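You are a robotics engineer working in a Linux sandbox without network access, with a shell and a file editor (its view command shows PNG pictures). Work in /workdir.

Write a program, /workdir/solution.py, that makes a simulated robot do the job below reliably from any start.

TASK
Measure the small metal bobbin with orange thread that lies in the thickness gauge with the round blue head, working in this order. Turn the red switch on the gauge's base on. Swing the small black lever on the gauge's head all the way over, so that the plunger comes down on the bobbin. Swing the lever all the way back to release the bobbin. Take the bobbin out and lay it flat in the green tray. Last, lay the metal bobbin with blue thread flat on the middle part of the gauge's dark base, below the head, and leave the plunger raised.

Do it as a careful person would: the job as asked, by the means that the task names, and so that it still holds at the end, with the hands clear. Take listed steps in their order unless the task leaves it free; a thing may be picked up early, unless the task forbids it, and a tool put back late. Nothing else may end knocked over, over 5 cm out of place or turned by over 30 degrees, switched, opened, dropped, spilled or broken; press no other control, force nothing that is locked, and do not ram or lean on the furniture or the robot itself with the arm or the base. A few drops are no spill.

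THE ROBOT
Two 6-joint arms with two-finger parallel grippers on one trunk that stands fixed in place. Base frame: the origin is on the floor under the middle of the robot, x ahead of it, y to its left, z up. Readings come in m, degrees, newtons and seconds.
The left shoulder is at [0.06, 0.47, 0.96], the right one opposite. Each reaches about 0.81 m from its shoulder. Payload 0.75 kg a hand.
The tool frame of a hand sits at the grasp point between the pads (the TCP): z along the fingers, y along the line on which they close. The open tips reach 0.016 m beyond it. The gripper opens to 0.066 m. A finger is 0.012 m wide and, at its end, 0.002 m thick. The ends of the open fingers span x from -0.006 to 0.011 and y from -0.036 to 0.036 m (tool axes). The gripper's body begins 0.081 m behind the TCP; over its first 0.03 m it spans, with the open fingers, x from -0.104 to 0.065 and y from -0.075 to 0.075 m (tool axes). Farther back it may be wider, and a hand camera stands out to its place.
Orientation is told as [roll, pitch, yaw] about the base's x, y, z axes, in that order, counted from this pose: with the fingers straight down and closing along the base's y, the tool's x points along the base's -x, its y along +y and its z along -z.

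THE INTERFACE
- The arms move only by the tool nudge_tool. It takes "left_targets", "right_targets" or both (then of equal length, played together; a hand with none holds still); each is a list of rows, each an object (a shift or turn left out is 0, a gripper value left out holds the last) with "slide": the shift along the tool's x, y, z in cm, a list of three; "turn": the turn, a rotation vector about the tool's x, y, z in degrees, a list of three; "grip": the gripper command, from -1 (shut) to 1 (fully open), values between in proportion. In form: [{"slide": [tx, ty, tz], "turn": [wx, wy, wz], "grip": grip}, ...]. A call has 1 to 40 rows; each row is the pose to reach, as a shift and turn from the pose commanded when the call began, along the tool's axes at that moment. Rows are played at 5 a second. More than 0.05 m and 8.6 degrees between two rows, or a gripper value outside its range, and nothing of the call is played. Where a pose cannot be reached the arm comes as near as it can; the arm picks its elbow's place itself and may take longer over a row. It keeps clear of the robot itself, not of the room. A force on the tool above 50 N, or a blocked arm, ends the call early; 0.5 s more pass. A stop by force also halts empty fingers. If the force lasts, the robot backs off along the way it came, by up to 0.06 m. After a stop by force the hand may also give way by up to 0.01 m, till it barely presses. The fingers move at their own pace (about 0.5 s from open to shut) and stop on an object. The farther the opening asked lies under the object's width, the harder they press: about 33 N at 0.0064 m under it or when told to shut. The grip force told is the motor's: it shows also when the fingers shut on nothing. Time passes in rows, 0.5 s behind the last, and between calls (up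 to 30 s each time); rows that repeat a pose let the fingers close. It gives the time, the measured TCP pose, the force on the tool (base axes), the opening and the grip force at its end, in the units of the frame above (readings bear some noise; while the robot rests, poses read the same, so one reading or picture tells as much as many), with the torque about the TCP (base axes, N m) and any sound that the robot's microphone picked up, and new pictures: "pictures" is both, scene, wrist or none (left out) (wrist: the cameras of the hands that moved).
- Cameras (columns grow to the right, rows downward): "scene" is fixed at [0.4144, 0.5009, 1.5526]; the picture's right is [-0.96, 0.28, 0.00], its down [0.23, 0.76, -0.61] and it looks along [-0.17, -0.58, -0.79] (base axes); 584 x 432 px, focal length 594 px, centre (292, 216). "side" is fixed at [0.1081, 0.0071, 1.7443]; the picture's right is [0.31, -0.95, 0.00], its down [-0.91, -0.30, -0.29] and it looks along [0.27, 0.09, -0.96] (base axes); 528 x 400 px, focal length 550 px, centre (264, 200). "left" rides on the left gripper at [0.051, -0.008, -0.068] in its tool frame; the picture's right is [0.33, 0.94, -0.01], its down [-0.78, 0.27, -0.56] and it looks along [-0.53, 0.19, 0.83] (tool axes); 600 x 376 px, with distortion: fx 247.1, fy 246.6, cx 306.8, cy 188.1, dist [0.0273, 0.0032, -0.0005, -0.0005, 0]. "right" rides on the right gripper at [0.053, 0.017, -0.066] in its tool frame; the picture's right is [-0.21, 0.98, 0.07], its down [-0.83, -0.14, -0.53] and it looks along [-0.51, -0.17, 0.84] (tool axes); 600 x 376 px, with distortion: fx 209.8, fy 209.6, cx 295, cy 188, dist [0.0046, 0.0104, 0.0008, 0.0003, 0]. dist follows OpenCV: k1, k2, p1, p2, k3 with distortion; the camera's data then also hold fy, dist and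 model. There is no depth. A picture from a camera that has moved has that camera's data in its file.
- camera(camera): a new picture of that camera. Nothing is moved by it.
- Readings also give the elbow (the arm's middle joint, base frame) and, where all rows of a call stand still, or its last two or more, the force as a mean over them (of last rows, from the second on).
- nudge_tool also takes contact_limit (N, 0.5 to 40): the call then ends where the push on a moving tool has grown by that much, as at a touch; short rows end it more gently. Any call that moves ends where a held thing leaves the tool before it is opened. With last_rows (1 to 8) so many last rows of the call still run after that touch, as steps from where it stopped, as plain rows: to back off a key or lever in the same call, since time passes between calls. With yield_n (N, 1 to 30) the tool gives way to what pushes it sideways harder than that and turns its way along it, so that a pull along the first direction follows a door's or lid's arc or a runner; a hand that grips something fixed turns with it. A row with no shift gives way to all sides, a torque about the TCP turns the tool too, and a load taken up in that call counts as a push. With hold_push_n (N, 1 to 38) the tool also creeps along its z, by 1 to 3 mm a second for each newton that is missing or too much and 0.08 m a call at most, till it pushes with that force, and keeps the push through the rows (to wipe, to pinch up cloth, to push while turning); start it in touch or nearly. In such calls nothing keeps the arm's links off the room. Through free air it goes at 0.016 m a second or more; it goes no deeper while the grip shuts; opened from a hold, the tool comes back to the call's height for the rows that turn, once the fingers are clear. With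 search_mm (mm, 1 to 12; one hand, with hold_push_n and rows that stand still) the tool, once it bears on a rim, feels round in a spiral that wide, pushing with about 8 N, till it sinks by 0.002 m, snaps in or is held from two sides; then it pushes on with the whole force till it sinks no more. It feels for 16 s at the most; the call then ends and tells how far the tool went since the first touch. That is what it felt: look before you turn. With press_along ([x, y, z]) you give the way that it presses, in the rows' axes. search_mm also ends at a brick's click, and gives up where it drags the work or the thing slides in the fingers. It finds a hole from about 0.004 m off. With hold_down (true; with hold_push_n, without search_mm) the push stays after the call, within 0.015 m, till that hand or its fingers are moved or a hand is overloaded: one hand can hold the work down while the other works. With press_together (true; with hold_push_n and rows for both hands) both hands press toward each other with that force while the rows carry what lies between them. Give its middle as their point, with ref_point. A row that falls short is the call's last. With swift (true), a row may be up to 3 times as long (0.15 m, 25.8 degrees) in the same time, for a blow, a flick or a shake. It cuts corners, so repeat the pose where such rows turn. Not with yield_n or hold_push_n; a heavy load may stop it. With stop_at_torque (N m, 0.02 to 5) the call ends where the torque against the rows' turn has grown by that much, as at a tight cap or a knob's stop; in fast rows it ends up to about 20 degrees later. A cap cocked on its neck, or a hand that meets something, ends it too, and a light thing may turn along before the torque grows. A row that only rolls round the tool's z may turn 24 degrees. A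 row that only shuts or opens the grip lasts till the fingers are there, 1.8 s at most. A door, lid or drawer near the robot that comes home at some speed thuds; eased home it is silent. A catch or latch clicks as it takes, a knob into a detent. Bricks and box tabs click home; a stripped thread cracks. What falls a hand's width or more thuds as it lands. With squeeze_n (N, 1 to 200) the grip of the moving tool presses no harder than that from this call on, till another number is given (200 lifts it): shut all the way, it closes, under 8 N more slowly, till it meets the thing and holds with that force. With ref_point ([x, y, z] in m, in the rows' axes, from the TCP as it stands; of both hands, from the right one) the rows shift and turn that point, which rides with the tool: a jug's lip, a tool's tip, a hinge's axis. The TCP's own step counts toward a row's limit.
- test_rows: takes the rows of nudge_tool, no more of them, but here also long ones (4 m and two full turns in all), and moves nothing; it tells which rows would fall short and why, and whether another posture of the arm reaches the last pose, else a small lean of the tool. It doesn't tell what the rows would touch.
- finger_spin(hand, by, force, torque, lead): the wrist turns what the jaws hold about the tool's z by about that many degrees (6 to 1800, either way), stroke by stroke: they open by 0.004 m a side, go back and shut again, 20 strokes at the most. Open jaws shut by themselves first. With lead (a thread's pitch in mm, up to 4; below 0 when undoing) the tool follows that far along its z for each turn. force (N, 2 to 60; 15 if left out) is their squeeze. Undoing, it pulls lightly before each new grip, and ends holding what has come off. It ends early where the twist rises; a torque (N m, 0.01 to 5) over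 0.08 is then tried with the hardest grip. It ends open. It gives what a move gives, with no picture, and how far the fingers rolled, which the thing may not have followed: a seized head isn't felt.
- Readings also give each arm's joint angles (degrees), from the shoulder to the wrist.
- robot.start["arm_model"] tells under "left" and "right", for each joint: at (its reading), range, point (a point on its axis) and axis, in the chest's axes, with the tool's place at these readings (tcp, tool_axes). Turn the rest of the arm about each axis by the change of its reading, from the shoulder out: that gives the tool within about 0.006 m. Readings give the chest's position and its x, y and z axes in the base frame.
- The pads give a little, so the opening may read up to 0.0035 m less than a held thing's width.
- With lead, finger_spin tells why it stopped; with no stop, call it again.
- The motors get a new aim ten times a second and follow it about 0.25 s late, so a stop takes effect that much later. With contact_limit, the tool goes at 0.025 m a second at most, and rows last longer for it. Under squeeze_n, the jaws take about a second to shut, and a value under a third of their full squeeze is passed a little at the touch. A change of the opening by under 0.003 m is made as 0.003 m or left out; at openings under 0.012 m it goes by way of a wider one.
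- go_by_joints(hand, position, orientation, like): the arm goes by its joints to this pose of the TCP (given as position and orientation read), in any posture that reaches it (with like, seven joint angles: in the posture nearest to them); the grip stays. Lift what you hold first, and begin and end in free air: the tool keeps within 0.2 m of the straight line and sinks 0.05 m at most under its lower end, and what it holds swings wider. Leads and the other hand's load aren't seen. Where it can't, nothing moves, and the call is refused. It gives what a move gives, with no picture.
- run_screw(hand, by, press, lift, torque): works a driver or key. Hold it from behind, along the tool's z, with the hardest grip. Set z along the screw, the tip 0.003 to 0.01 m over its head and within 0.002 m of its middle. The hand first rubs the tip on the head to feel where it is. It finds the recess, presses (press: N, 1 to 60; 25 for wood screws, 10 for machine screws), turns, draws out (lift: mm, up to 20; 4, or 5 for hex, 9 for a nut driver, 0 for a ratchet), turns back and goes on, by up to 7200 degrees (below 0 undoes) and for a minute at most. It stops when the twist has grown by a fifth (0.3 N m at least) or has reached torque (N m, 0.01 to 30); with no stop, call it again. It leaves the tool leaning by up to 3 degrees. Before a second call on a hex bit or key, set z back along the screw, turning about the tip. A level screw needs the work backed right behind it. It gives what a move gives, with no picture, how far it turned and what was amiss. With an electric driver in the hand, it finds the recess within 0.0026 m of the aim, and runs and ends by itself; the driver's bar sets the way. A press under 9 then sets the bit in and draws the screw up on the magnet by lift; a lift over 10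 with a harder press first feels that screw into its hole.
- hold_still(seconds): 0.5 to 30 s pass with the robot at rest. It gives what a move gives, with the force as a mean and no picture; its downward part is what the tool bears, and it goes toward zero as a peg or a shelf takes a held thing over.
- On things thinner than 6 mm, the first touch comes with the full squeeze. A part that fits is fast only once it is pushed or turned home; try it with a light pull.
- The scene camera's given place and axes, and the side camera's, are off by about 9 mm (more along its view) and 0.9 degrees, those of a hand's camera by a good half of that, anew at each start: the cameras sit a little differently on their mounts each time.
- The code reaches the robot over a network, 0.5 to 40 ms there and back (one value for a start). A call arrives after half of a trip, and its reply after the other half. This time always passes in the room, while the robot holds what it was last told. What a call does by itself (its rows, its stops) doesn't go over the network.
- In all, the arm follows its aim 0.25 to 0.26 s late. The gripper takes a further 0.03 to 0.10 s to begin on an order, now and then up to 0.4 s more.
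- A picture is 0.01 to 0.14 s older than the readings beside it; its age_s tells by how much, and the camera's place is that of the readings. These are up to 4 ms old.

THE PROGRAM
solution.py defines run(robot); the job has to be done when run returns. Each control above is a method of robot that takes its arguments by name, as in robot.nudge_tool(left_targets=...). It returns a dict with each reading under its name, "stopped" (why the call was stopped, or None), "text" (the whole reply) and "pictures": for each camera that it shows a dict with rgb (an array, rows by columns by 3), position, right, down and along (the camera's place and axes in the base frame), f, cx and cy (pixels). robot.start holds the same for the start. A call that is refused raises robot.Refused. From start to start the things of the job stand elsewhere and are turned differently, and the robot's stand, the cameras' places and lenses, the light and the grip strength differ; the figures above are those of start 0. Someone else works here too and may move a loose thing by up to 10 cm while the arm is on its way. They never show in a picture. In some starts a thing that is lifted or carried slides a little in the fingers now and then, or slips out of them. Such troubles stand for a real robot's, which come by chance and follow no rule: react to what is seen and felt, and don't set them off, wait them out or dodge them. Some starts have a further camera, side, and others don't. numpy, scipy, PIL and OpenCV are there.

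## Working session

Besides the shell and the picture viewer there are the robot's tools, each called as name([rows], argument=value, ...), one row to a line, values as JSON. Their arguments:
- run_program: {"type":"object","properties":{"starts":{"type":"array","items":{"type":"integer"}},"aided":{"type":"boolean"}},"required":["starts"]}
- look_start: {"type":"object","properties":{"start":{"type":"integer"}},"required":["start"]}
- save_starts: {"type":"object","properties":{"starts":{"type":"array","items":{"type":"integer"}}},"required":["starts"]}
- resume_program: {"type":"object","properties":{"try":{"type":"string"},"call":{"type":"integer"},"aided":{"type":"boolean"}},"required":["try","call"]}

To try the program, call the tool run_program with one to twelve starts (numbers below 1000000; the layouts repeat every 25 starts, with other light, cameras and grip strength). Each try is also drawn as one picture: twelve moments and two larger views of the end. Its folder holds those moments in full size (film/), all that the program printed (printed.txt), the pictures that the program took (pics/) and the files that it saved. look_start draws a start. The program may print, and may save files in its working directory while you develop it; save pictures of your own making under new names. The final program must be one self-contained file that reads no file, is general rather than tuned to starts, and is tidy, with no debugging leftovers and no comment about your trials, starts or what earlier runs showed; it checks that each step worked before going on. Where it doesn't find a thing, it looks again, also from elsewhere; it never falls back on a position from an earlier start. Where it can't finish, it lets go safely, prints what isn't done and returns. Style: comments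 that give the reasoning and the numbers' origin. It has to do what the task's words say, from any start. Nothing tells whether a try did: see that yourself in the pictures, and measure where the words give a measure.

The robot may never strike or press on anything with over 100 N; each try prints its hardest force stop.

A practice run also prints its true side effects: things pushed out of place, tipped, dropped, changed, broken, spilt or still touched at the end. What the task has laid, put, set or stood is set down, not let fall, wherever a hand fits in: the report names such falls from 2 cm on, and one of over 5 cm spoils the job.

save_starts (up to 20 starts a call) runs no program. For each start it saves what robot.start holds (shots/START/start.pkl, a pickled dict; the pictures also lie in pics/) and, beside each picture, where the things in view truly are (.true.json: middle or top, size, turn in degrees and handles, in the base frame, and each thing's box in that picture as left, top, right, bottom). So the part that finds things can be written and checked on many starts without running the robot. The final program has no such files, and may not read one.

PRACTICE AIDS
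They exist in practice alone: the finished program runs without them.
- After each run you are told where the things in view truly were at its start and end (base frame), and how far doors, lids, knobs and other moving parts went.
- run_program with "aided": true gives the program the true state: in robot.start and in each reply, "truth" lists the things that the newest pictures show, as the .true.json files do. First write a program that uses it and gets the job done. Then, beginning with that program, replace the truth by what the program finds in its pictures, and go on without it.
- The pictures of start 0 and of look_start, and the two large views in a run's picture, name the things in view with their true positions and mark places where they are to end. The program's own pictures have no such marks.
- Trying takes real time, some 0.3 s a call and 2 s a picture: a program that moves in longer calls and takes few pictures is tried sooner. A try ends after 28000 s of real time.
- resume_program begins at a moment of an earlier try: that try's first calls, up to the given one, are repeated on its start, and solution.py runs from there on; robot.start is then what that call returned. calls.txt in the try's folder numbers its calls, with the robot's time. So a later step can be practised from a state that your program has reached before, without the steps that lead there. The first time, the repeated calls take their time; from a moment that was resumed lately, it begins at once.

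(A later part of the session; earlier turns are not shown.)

run_program(starts=[40306,51708,62109,73510,84912,95314,106715,217117,328518,439921,541322,652723])

```text
start 40306: the program ran to its end; ended at 454 s after 198 calls; force stops 0; side effects: none; picture: runs/026_start40306/film.png
truly, at the start (base frame, m): thickness gauge power switch middle [0.53, -0.011, 0.878], turned to 0.0 degrees (shut 0.0, open 90.0); thickness gauge lift lever middle [0.544, 0.079, 1.035], turned to 70.0 degrees (shut 0.0, open 70.0); bobbin middle [0.553, 0.041, 0.871], turned -176.0 degrees; green work tray top [0.508, -0.22, 0.839], turned 108.0 degrees; bobbin middle [0.415, 0.167, 0.84], turned 21.0 degrees; thickness gauge anvil top [0.553, 0.041, 0.866], turned -86.0 degrees
truly, at the end (base frame, m): thickness gauge power switch middle [0.53, -0.012, 0.878], turned to 90.0 degrees (shut 0.0, open 90.0); thickness gauge lift lever middle [0.544, 0.079, 1.035], turned to 70.0 degrees (shut 0.0, open 70.0); bobbin middle [0.508, -0.22, 0.844], turned 109.0 degrees; green work tray top [0.508, -0.22, 0.839], turned 108.0 degrees; bobbin middle [0.549, 0.033, 0.871], turned -8.0 degrees; thickness gauge anvil top [0.553, 0.041, 0.866], turned -86.0 degrees
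truly, parts that move: thickness gauge power switch turns from 0 (shut) to 90 (open) degrees: 0 at the start, 0 to 90 on the way, 90 at the end; thickness gauge lift lever turns from 0 (shut) to 70 (open) degrees: 70 at the start, -0 to 70 on the way, 70 at the end; thickness gauge plunger slides from 0 (shut) to 22 (open) mm: 20.7 at the start, 8.9 to 20.7 on the way, 20.5 at the end; multimeter range dial turns from 0 (shut) to 120 (open) degrees: 0 at the start, 0 to 0 on the way, 0 at the end; fuses drawer slides from 0 (shut) to 343 (open) mm: 0 at the start, 0 to 0 on the way, 0 at the end; snap press ram slides from 0 (shut) to 32 (open) mm: -0 at the start, -0 to -0 on the way, -0 at the end; needles drawer slides from 0 (shut) to 343 (open) mm: 0 at the start, 0 to 0 on the way, 0 at the end; cooling fan rotor turns from 0 (shut) to 360 (open) degrees: -0 at the start, -0 to -0 on the way, -0 at the end
Done.

start 51708: the program ran to its end; ended at 586 s after 226 calls; force stops 0; side effects: none; picture: runs/026_start51708/film.png
truly, at the start (base frame, m): thickness gauge power switch middle [0.562, -0.027, 0.811], turned to 0.0 degrees (shut 0.0, open 90.0); thickness gauge lift lever middle [0.576, 0.056, 0.955], turned to 70.0 degrees (shut 0.0, open 70.0); bobbin middle [0.584, 0.02, 0.804], turned -177.0 degrees; green work tray top [0.581, -0.264, 0.774], turned -74.0 degrees; bobbin middle [0.451, 0.146, 0.775], turned -89.0 degrees; thickness gauge anvil top [0.584, 0.02, 0.799], turned -87.0 degrees; thickness gauge plunger middle [0.584, 0.013, 0.857], slid to 0.0191 (shut 0.0, open 0.02)
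truly, at the end (base frame, m): thickness gauge power switch middle [0.559, -0.026, 0.811], turned to 90.0 degrees (shut 0.0, open 90.0); thickness gauge lift lever middle [0.575, 0.057, 0.955], turned to 70.0 degrees (shut 0.0, open 70.0); bobbin middle [0.582, -0.265, 0.779], turned 113.0 degrees; green work tray top [0.581, -0.264, 0.774], turned -74.0 degrees; bobbin middle [0.581, 0.015, 0.804], turned -112.0 degrees; thickness gauge anvil top [0.582, 0.021, 0.799], turned -88.0 degrees
truly, parts that move: thickness gauge power switch turns from 0 (shut) to 90 (open) degrees: 0 at the start, 0 to 90 on the way, 90 at the end; thickness gauge lift lever turns from 0 (shut) to 70 (open) degrees: 70 at the start, -0 to 70 on the way, 70 at the end; thickness gauge plunger slides from 0 (shut) to 20 (open) mm: 19.1 at the start, 8.2 to 19.1 on the way, 18.8 at the end; multimeter range dial turns from 0 (shut) to 120 (open) degrees: 0 at the start, 0 to 0 on the way, 0 at the end; fuses drawer slides from 0 (shut) to 316 (open) mm: 0 at the start, 0 to 0 on the way, 0 at the end; snap press ram slides from 0 (shut) to 29 (open) mm: -0 at the start, -0 to -0 on the way, -0 at the end; bobbins drawer slides from 0 (shut) to 316 (open) mm: 0 at the start, 0 to 0 on the way, 0 at the end; needles drawer slides from 0 (shut) to 316 (open) mm: 0 at the start, 0 to 0 on the way, 0 at the end
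Done.

start 62109: the program ran to its end; ended at 473 s after 203 calls; force stops 0; side effects: none; picture: runs/026_start62109/film.png
truly, at the start (base frame, m): thickness gauge power switch middle [0.481, -0.037, 0.785], turned to 0.0 degrees (shut 0.0, open 90.0); thickness gauge lift lever middle [0.502, 0.04, 0.923], turned to 70.0 degrees (shut 0.0, open 70.0); bobbin middle [0.506, 0.006, 0.778], turned 178.0 degrees; green work tray top [0.428, -0.268, 0.75], turned -135.0 degrees; bobbin middle [0.409, 0.127, 0.751], turned 7.0 degrees; thickness gauge anvil top [0.506, 0.006, 0.774], turned -92.0 degrees; thickness gauge plunger middle [0.506, -0.001, 0.829], slid to 0.0183 (shut 0.0, open 0.019); work tray middle [0.428, -0.268, 0.765], turned -135.0 degrees; thickness gauge middle [0.529, -0.002, 0.853], turned -92.0 degrees
truly, at the end (base frame, m): thickness gauge power switch middle [0.481, -0.038, 0.785], turned to 90.0 degrees (shut 0.0, open 90.0); thickness gauge lift lever middle [0.502, 0.04, 0.923], turned to 70.0 degrees (shut 0.0, open 70.0); bobbin middle [0.429, -0.265, 0.754], turned 148.0 degrees; green work tray top [0.428, -0.268, 0.75], turned -135.0 degrees; bobbin middle [0.502, -0.001, 0.778], turned -22.0 degrees; thickness gauge anvil top [0.506, 0.006, 0.774], turned -92.0 degrees
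truly, parts that move: thickness gauge power switch turns from 0 (shut) to 90 (open) degrees: 0 at the start, 0 to 90 on the way, 90 at the end; thickness gauge lift lever turns from 0 (shut) to 70 (open) degrees: 70 at the start, -0 to 70 on the way, 70 at the end; thickness gauge plunger slides from 0 (shut) to 19 (open) mm: 18.3 at the start, 7.9 to 18.3 on the way, 18.1 at the end; multimeter range dial turns from 0 (shut) to 120 (open) degrees: 0 at the start, 0 to 0 on the way, 0 at the end; snap press ram slides from 0 (shut) to 28 (open) mm: -0 at the start, -0 to -0 on the way, -0 at the end; fuses drawer slides from 0 (shut) to 304 (open) mm: 0 at the start, 0 to 0 on the way, 0 at the end; snap press lever turns from 0 (shut) to 55 (open) degrees: -0 at the start, -0 to -0 on the way, -0 at the end; cooling fan rotor turns from 0 (shut) to 360 (open) degrees: 0 at the start, 0 to 0 on the way, 0 at the end
Done.

start 73510: the program ran to its end; ended at 398 s after 184 calls; force stops 0; side effects: none; picture: runs/026_start73510/film.png
truly, at the start (base frame, m): thickness gauge power switch middle [0.691, 0.437, 0.803], turned to 0.0 degrees (shut 0.0, open 90.0); thickness gauge lift lever middle [0.7, 0.519, 0.946], turned to 70.0 degrees (shut 0.0, open 70.0); bobbin middle [0.71, 0.485, 0.796], turned -174.0 degrees; green work tray top [0.699, 0.251, 0.767], turned 11.0 degrees; bobbin middle [0.65, 0.605, 0.767], turned 65.0 degrees; thickness gauge anvil top [0.71, 0.485, 0.791], turned -84.0 degrees
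truly, at the end (base frame, m): thickness gauge power switch middle [0.692, 0.438, 0.803], turned to 90.0 degrees (shut 0.0, open 90.0); thickness gauge lift lever middle [0.703, 0.52, 0.945], turned to 68.7 degrees (shut 0.0, open 70.0); bobbin middle [0.702, 0.252, 0.771], turned -135.0 degrees; green work tray top [0.699, 0.251, 0.767], turned 11.0 degrees; bobbin middle [0.712, 0.479, 0.796], turned 65.0 degrees; thickness gauge anvil top [0.712, 0.485, 0.791], turned -85.0 degrees
truly, parts that move: thickness gauge power switch turns from 0 (shut) to 90 (open) degrees: 0 at the start, 0 to 90 on the way, 90 at the end; thickness gauge lift lever turns from 0 (shut) to 70 (open) degrees: 70 at the start, -0 to 70 on the way, 68.7 at the end; thickness gauge plunger slides from 0 (shut) to 20 (open) mm: 18.9 at the start, 8.1 to 18.9 on the way, 18.5 at the end; needles drawer slides from 0 (shut) to 313 (open) mm: 0 at the start, 0 to 0 on the way, 0 at the end; multimeter range dial turns from 0 (shut) to 120 (open) degrees: 0 at the start, 0 to 0 on the way, 0 at the end; fuses drawer slides from 0 (shut) to 313 (open) mm: 0 at the start, 0 to 0 on the way, 0 at the end; snap press lever turns from 0 (shut) to 55 (open) degrees: -0 at the start, -0 to -0 on the way, -0 at the end; snap press ram slides from 0 (shut) to 29 (open) mm: -0 at the start, -0 to -0 on the way, -0 at the end
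Done.

start 84912: the program ran to its end; ended at 392 s after 181 calls; force stops 0; side effects: none; picture: runs/026_start84912/film.png
truly, at the start (base frame, m): thickness gauge power switch middle [0.671, -0.436, 0.799], turned to 0.0 degrees (shut 0.0, open 90.0); thickness gauge lift lever middle [0.696, -0.358, 0.94], turned to 70.0 degrees (shut 0.0, open 70.0); bobbin middle [0.698, -0.393, 0.792], turned 175.0 degrees; green work tray top [0.682, -0.626, 0.763], turned -99.0 degrees; bobbin middle [0.699, -0.255, 0.764], turned 115.0 degrees; thickness gauge anvil top [0.698, -0.393, 0.788], turned -95.0 degrees; thickness gauge plunger middle [0.698, -0.401, 0.844], slid to 0.0187 (shut 0.0, open 0.02)
truly, at the end (base frame, m): thickness gauge power switch middle [0.673, -0.434, 0.799], turned to 90.0 degrees (shut 0.0, open 90.0); thickness gauge lift lever middle [0.701, -0.357, 0.94], turned to 70.0 degrees (shut 0.0, open 70.0); bobbin middle [0.683, -0.624, 0.768], turned -152.0 degrees; green work tray top [0.682, -0.626, 0.763], turned -99.0 degrees; bobbin middle [0.7, -0.398, 0.792], turned 96.0 degrees; thickness gauge anvil top [0.702, -0.392, 0.788], turned -97.0 degrees
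truly, parts that move: thickness gauge power switch turns from 0 (shut) to 90 (open) degrees: 0 at the start, 0 to 90 on the way, 90 at the end; thickness gauge lift lever turns from 0 (shut) to 70 (open) degrees: 70 at the start, -0 to 70 on the way, 70 at the end; thickness gauge plunger slides from 0 (shut) to 20 (open) mm: 18.7 at the start, 8 to 18.7 on the way, 18.5 at the end; needles drawer slides from 0 (shut) to 309 (open) mm: 0 at the start, 0 to 0 on the way, 0 at the end; multimeter range dial turns from 0 (shut) to 120 (open) degrees: 0 at the start, 0 to 0 on the way, 0 at the end; fuses drawer slides from 0 (shut) to 309 (open) mm: 0 at the start, 0 to 0 on the way, 0 at the end; snap press lever turns from 0 (shut) to 55 (open) degrees: -0 at the start, -0 to -0 on the way, -0 at the end; snap press ram slides from 0 (shut) to 29 (open) mm: -0 at the start, -0 to -0 on the way, -0 at the end
Done.

start 95314: the program ran to its end; ended at 525 s after 217 calls; force stops 0; side effects: none; picture: runs/026_start95314/film.png
truly, at the start (base frame, m): thickness gauge power switch middle [0.548, -0.051, 0.868], turned to 0.0 degrees (shut 0.0, open 90.0); thickness gauge lift lever middle [0.573, 0.035, 1.022], turned to 70.0 degrees (shut 0.0, open 70.0); bobbin middle [0.577, -0.003, 0.861], turned 176.0 degrees; green work tray top [0.567, -0.331, 0.83], turned -90.0 degrees; bobbin middle [0.525, 0.201, 0.83], turned -161.0 degrees; thickness gauge anvil top [0.577, -0.003, 0.856], turned -94.0 degrees; work tray middle [0.567, -0.331, 0.846], turned -90.0 degrees
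truly, at the end (base frame, m): thickness gauge power switch middle [0.546, -0.05, 0.868], turned to 90.0 degrees (shut 0.0, open 90.0); thickness gauge lift lever middle [0.574, 0.035, 1.022], turned to 70.0 degrees (shut 0.0, open 70.0); bobbin middle [0.568, -0.331, 0.834], turned 116.0 degrees; green work tray top [0.567, -0.331, 0.83], turned -90.0 degrees; bobbin middle [0.574, -0.01, 0.861], turned 173.0 degrees; thickness gauge anvil top [0.576, -0.003, 0.856], turned -95.0 degrees
truly, parts that move: thickness gauge power switch turns from 0 (shut) to 90 (open) degrees: 0 at the start, 0 to 90 on the way, 90 at the end; thickness gauge lift lever turns from 0 (shut) to 70 (open) degrees: 70 at the start, -0 to 70 on the way, 70 at the end; thickness gauge plunger slides from 0 (shut) to 22 (open) mm: 20.4 at the start, 8.8 to 20.4 on the way, 20.1 at the end; multimeter range dial turns from 0 (shut) to 120 (open) degrees: -0 at the start, -0 to -0 on the way, -0 at the end; fuses drawer slides from 0 (shut) to 337 (open) mm: 0 at the start, 0 to 0 on the way, 0 at the end; snap press ram slides from 0 (shut) to 31 (open) mm: -0 at the start, -0 to -0 on the way, -0 at the end; cooling fan rotor turns from 0 (shut) to 360 (open) degrees: -0 at the start, -0 to -0 on the way, -0 at the end
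Done.

start 106715: the program ran to its end; ended at 406 s after 178 calls; force stops 0; side effects: none; picture: runs/026_start106715/film.png
truly, at the start (base frame, m): thickness gauge power switch middle [0.37, -0.196, 0.864], turned to 0.0 degrees (shut 0.0, open 90.0); thickness gauge lift lever middle [0.391, -0.11, 1.017], turned to 70.0 degrees (shut 0.0, open 70.0); bobbin middle [0.396, -0.148, 0.857], turned 179.0 degrees; green work tray top [0.384, -0.356, 0.826], turned -135.0 degrees; bobbin middle [0.39, 0.036, 0.826], turned 121.0 degrees; thickness gauge anvil top [0.396, -0.148, 0.852], turned -91.0 degrees; thickness gauge plunger middle [0.396, -0.156, 0.914], slid to 0.0203 (shut 0.0, open 0.022); thickness gauge middle [0.422, -0.157, 0.94], turned -91.0 degrees; work tray middle [0.384, -0.356, 0.842], turned -135.0 degrees; thread cone middle [0.621, 0.453, 0.888], turned 176.0 degrees
truly, at the end (base frame, m): thickness gauge power switch middle [0.369, -0.196, 0.864], turned to 90.0 degrees (shut 0.0, open 90.0); thickness gauge lift lever middle [0.392, -0.109, 1.017], turned to 70.0 degrees (shut 0.0, open 70.0); bobbin middle [0.38, -0.355, 0.831], turned 159.0 degrees; green work tray top [0.384, -0.356, 0.826], turned -135.0 degrees; bobbin middle [0.394, -0.154, 0.857], turned 115.0 degrees; thickness gauge anvil top [0.396, -0.147, 0.852], turned -92.0 degrees; work tray middle [0.384, -0.356, 0.842], turned -135.0 degrees; thickness gauge plunger middle [0.396, -0.155, 0.913], slid to 0.02 (shut 0.0, open 0.022)
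truly, parts that move: thickness gauge power switch turns from 0 (shut) to 90 (open) degrees: 0 at the start, 0 to 90 on the way, 90 at the end; thickness gauge lift lever turns from 0 (shut) to 70 (open) degrees: 70 at the start, -0 to 70 on the way, 70 at the end; thickness gauge plunger slides from 0 (shut) to 22 (open) mm: 20.3 at the start, 8.7 to 20.3 on the way, 20 at the end; multimeter range dial turns from 0 (shut) to 120 (open) degrees: 0 at the start, 0 to 0 on the way, 0 at the end; fuses drawer slides from 0 (shut) to 335 (open) mm: 0 at the start, 0 to 0 on the way, 0 at the end; snap press lever turns from 0 (shut) to 55 (open) degrees: -0 at the start, -0 to -0 on the way, -0 at the end
Done.

start 217117: the program ran to its end; ended at 433 s after 201 calls; force stops 0; side effects: none; picture: runs/026_start217117/film.png
truly, at the start (base frame, m): thickness gauge power switch middle [0.399, 0.044, 0.907], turned to 0.0 degrees (shut 0.0, open 90.0); thickness gauge lift lever middle [0.418, 0.135, 1.066], turned to 70.0 degrees (shut 0.0, open 70.0); bobbin middle [0.425, 0.095, 0.899], turned -179.0 degrees; green work tray top [0.379, -0.241, 0.866], turned 26.0 degrees; bobbin middle [0.349, 0.247, 0.867], turned 124.0 degrees; thickness gauge anvil top [0.425, 0.095, 0.894], turned -89.0 degrees; work tray middle [0.379, -0.241, 0.883], turned 26.0 degrees; snap stud middle [0.617, 0.425, 0.872], turned -179.0 degrees; snap stud middle [0.618, 0.399, 0.872], turned -179.0 degrees; stud dish middle [0.618, 0.4, 0.869], turned -91.0 degrees; snap stud middle [0.618, 0.374, 0.872], turned -179.0 degrees; bobbin middle [0.637, 0.529, 0.871], turned -124.0 degrees
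truly, at the end (base frame, m): thickness gauge power switch middle [0.399, 0.044, 0.907], turned to 90.0 degrees (shut 0.0, open 90.0); thickness gauge lift lever middle [0.418, 0.135, 1.066], turned to 70.0 degrees (shut 0.0, open 70.0); bobbin middle [0.363, -0.209, 0.871], turned 122.0 degrees; green work tray top [0.377, -0.237, 0.866], turned 27.0 degrees; bobbin middle [0.424, 0.088, 0.899], turned 114.0 degrees; thickness gauge anvil top [0.425, 0.096, 0.894], turned -89.0 degrees; work tray middle [0.377, -0.237, 0.883], turned 27.0 degrees
truly, parts that move: thickness gauge power switch turns from 0 (shut) to 90 (open) degrees: 0 at the start, 0 to 90 on the way, 90 at the end; thickness gauge lift lever turns from 0 (shut) to 70 (open) degrees: 70 at the start, -0 to 70 on the way, 70 at the end; multimeter range dial turns from 0 (shut) to 120 (open) degrees: 0 at the start, 0 to 0 on the way, 0 at the end; cooling fan rotor turns from 0 (shut) to 360 (open) degrees: 0 at the start, 0 to 0 on the way, 0 at the end; thickness gauge plunger slides from 0 (shut) to 22 (open) mm: 21.2 at the start, 9.1 to 21.2 on the way, 20.8 at the end; fuses drawer slides from 0 (shut) to 351 (open) mm: 0 at the start, 0 to 0 on the way, 0 at the end; snap press lever turns from 0 (shut) to 55 (open) degrees: -0 at the start, -0 to -0 on the way, -0 at the end; snap press ram slides from 0 (shut) to 33 (open) mm: -0 at the start, -0 to -0 on the way, -0 at the end
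Done.

start 328518: the program ran to its end; ended at 590 s after 238 calls; force stops 0; side effects: none; picture: runs/026_start328518/film.png
truly, at the start (base frame, m): thickness gauge power switch middle [0.402, 0.076, 0.783], turned to 0.0 degrees (shut 0.0, open 90.0); thickness gauge lift lever middle [0.419, 0.156, 0.923], turned to 70.0 degrees (shut 0.0, open 70.0); bobbin middle [0.425, 0.121, 0.776], turned -179.0 degrees; green work tray top [0.433, -0.18, 0.748], turned -174.0 degrees; bobbin middle [0.327, 0.202, 0.748], turned -32.0 degrees; thickness gauge anvil top [0.425, 0.121, 0.772], turned -89.0 degrees; thickness gauge plunger middle [0.425, 0.114, 0.828], slid to 0.0186 (shut 0.0, open 0.02); work tray middle [0.433, -0.18, 0.763], turned -174.0 degrees; thickness gauge middle [0.449, 0.114, 0.852], turned -89.0 degrees
truly, at the end (base frame, m): thickness gauge power switch middle [0.403, 0.076, 0.783], turned to 90.0 degrees (shut 0.0, open 90.0); thickness gauge lift lever middle [0.419, 0.156, 0.923], turned to 70.0 degrees (shut 0.0, open 70.0); bobbin middle [0.436, -0.18, 0.752], turned 151.0 degrees; green work tray top [0.433, -0.18, 0.748], turned -174.0 degrees; bobbin middle [0.424, 0.115, 0.776], turned -91.0 degrees; thickness gauge anvil top [0.425, 0.121, 0.772], turned -89.0 degrees
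truly, parts that move: thickness gauge power switch turns from 0 (shut) to 90 (open) degrees: 0 at the start, 0 to 90 on the way, 90 at the end; thickness gauge lift lever turns from 0 (shut) to 70 (open) degrees: 70 at the start, -0 to 70 on the way, 70 at the end; thickness gauge plunger slides from 0 (shut) to 20 (open) mm: 18.6 at the start, 8 to 18.6 on the way, 18.4 at the end; multimeter range dial turns from 0 (shut) to 120 (open) degrees: -0 at the start, -0 to -0 on the way, -0 at the end; needles drawer slides from 0 (shut) to 308 (open) mm: 0 at the start, 0 to 0 on the way, 0 at the end; cooling fan rotor turns from 0 (shut) to 360 (open) degrees: 0 at the start, 0 to 0 on the way, 0 at the end; snap press lever turns from 0 (shut) to 55 (open) degrees: -0 at the start, -0 to -0 on the way, -0 at the end; fuses drawer slides from 0 (shut) to 308 (open) mm: 0 at the start, 0 to 0 on the way, 0 at the end
Done.

start 439921: the program ran to its end; ended at 504 s after 210 calls; force stops 0; side effects: none; picture: runs/026_start439921/film.png
truly, at the start (base frame, m): thickness gauge power switch middle [0.521, -0.051, 0.894], turned to 0.0 degrees (shut 0.0, open 90.0); thickness gauge lift lever middle [0.542, 0.038, 1.052], turned to 70.0 degrees (shut 0.0, open 70.0); bobbin middle [0.548, -0.001, 0.887], turned 180.0 degrees; green work tray top [0.53, -0.326, 0.854], turned -178.0 degrees; bobbin middle [0.492, 0.203, 0.855], turned -111.0 degrees; thickness gauge anvil top [0.548, -0.001, 0.882], turned -90.0 degrees; work tray middle [0.53, -0.326, 0.871], turned -178.0 degrees
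truly, at the end (base frame, m): thickness gauge power switch middle [0.52, -0.053, 0.894], turned to 90.0 degrees (shut 0.0, open 90.0); thickness gauge lift lever middle [0.542, 0.037, 1.052], turned to 70.0 degrees (shut 0.0, open 70.0); bobbin middle [0.533, -0.327, 0.859], turned 164.0 degrees; green work tray top [0.53, -0.326, 0.854], turned -178.0 degrees; bobbin middle [0.545, -0.01, 0.887], turned -121.0 degrees; thickness gauge anvil top [0.547, -0.002, 0.882], turned -91.0 degrees
truly, parts that move: thickness gauge power switch turns from 0 (shut) to 90 (open) degrees: 0 at the start, 0 to 90 on the way, 90 at the end; thickness gauge lift lever turns from 0 (shut) to 70 (open) degrees: 70 at the start, -0 to 70 on the way, 70 at the end; thickness gauge plunger slides from 0 (shut) to 22 (open) mm: 20.9 at the start, 9 to 20.9 on the way, 20.7 at the end; multimeter range dial turns from 0 (shut) to 120 (open) degrees: 0 at the start, 0 to 0 on the way, 0 at the end; fuses drawer slides from 0 (shut) to 346 (open) mm: 0 at the start, 0 to 0 on the way, 0 at the end; cooling fan rotor turns from 0 (shut) to 360 (open) degrees: 0 at the start, 0 to 0 on the way, 0 at the end
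Done.

start 541322: the program ran to its end; ended at 502 s after 211 calls; force stops 0; side effects: none; picture: runs/026_start541322/film.png
truly, at the start (base frame, m): thickness gauge power switch middle [0.507, -0.57, 0.813], turned to 0.0 degrees (shut 0.0, open 90.0); thickness gauge lift lever middle [0.524, -0.488, 0.957], turned to 70.0 degrees (shut 0.0, open 70.0); bobbin middle [0.53, -0.524, 0.806], turned -179.0 degrees; green work tray top [0.512, -0.78, 0.776], turned 160.0 degrees; bobbin middle [0.515, -0.332, 0.777], turned -82.0 degrees; thickness gauge anvil top [0.53, -0.524, 0.801], turned -89.0 degrees; thickness gauge plunger middle [0.531, -0.531, 0.859], slid to 0.0191 (shut 0.0, open 0.02); thickness gauge middle [0.555, -0.531, 0.883], turned -89.0 degrees
truly, at the end (base frame, m): thickness gauge power switch middle [0.508, -0.57, 0.813], turned to 90.0 degrees (shut 0.0, open 90.0); thickness gauge lift lever middle [0.527, -0.488, 0.957], turned to 70.0 degrees (shut 0.0, open 70.0); bobbin middle [0.513, -0.781, 0.781], turned -180.0 degrees; green work tray top [0.512, -0.78, 0.776], turned 160.0 degrees; bobbin middle [0.532, -0.528, 0.806], turned -82.0 degrees; thickness gauge anvil top [0.532, -0.523, 0.801], turned -90.0 degrees; thickness gauge plunger middle [0.532, -0.531, 0.859], slid to 0.0189 (shut 0.0, open 0.02)
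truly, parts that move: thickness gauge power switch turns from 0 (shut) to 90 (open) degrees: 0 at the start, 0 to 90 on the way, 90 at the end; thickness gauge lift lever turns from 0 (shut) to 70 (open) degrees: 70 at the start, -0 to 70 on the way, 70 at the end; thickness gauge plunger slides from 0 (shut) to 20 (open) mm: 19.1 at the start, 8.2 to 19.1 on the way, 18.9 at the end; needles drawer slides from 0 (shut) to 316 (open) mm: 0 at the start, 0 to 0 on the way, 0 at the end; multimeter range dial turns from 0 (shut) to 120 (open) degrees: 0 at the start, 0 to 0 on the way, 0 at the end; fuses drawer slides from 0 (shut) to 316 (open) mm: 0 at the start, 0 to 0 on the way, 0 at the end; snap press lever turns from 0 (shut) to 55 (open) degrees: -0 at the start, -0 to -0 on the way, -0 at the end; snap press ram slides from 0 (shut) to 29 (open) mm: -0 at the start, -0 to -0 on the way, -0 at the end
Done.

start 652723: the program ran to its end; ended at 503 s after 205 calls; force stops 0; side effects: none; picture: runs/026_start652723/film.png
truly, at the start (base frame, m): thickness gauge power switch middle [0.47, -0.022, 0.786], turned to 0.0 degrees (shut 0.0, open 90.0); thickness gauge lift lever middle [0.489, 0.056, 0.924], turned to 70.0 degrees (shut 0.0, open 70.0); bobbin middle [0.494, 0.022, 0.779], turned 179.0 degrees; green work tray top [0.423, -0.208, 0.751], turned -162.0 degrees; bobbin middle [0.469, 0.204, 0.751], turned 24.0 degrees; thickness gauge anvil top [0.494, 0.022, 0.775], turned -91.0 degrees; thickness gauge plunger middle [0.493, 0.014, 0.83], slid to 0.0183 (shut 0.0, open 0.019); work tray middle [0.423, -0.208, 0.766], turned -162.0 degrees; thickness gauge middle [0.517, 0.014, 0.853], turned -91.0 degrees
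truly, at the end (base frame, m): thickness gauge power switch middle [0.47, -0.021, 0.786], turned to 90.0 degrees (shut 0.0, open 90.0); thickness gauge lift lever middle [0.489, 0.057, 0.924], turned to 70.0 degrees (shut 0.0, open 70.0); bobbin middle [0.425, -0.206, 0.755], turned 180.0 degrees; green work tray top [0.423, -0.208, 0.751], turned -162.0 degrees; bobbin middle [0.493, 0.015, 0.779], turned 9.0 degrees; thickness gauge anvil top [0.494, 0.023, 0.775], turned -91.0 degrees
truly, parts that move: thickness gauge power switch turns from 0 (shut) to 90 (open) degrees: 0 at the start, 0 to 90 on the way, 90 at the end; thickness gauge lift lever turns from 0 (shut) to 70 (open) degrees: 70 at the start, -0 to 70 on the way, 70 at the end; thickness gauge plunger slides from 0 (shut) to 19 (open) mm: 18.3 at the start, 7.9 to 18.3 on the way, 18.1 at the end; multimeter range dial turns from 0 (shut) to 120 (open) degrees: 0 at the start, 0 to 0 on the way, 0 at the end; fuses drawer slides from 0 (shut) to 302 (open) mm: 0 at the start, 0 to 0 on the way, 0 at the end; snap press ram slides from 0 (shut) to 28 (open) mm: -0 at the start, -0 to -0 on the way, -0 at the end; snap press lever turns from 0 (shut) to 55 (open) degrees: -0 at the start, -0 to -0 on the way, -0 at the end; cooling fan rotor turns from 0 (shut) to 360 (open) degrees: 0 at the start, 0 to 0 on the way, 0 at the end
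Done.
```

```bash
cd /workdir && md5sum solution.py old/solution_025.py && tail -5 solution.py && ls runs/026_start217117/film && cat runs/02[56]*/printed.txt | sort | uniq -c && python3 - <<'E'
import glob,cv2,numpy as np
ims=[]
for d in sorted(glob.glob('runs/02[56]_*')):
    im=cv2.imread(d+'/film.png')[600:1000,48:592]
    im=cv2.resize(im,(480,353),interpolation=cv2.INTER_AREA)
    cv2.putText(im,d.split('start')[1],(5,22),0,0.75,(0,255,255),2); ims.append(im)
cv2.imwrite('pics/ends_24.jpg',np.vstack([np.hstack(ims[i:i+4]) for i in range(0,24,4)]),[1,88])
E
```

```text
b403a4452e3ee01d931579b73c6b045c  solution.py
b403a4452e3ee01d931579b73c6b045c  old/solution_025.py
        print("Not done: " + "; ".join(undone) if undone else "Done.")


def run(robot):
    Job(robot).run()
00_0s.png
01_26s.png
02_54s.png
03_76s.png
04_101s.png
05_132s.png
06_158s.png
07_197s.png
08_245s.png
09_311s.png
10_367s.png
11_433s.png
     24 Done.
```

View /workdir/pics/ends_24.jpg

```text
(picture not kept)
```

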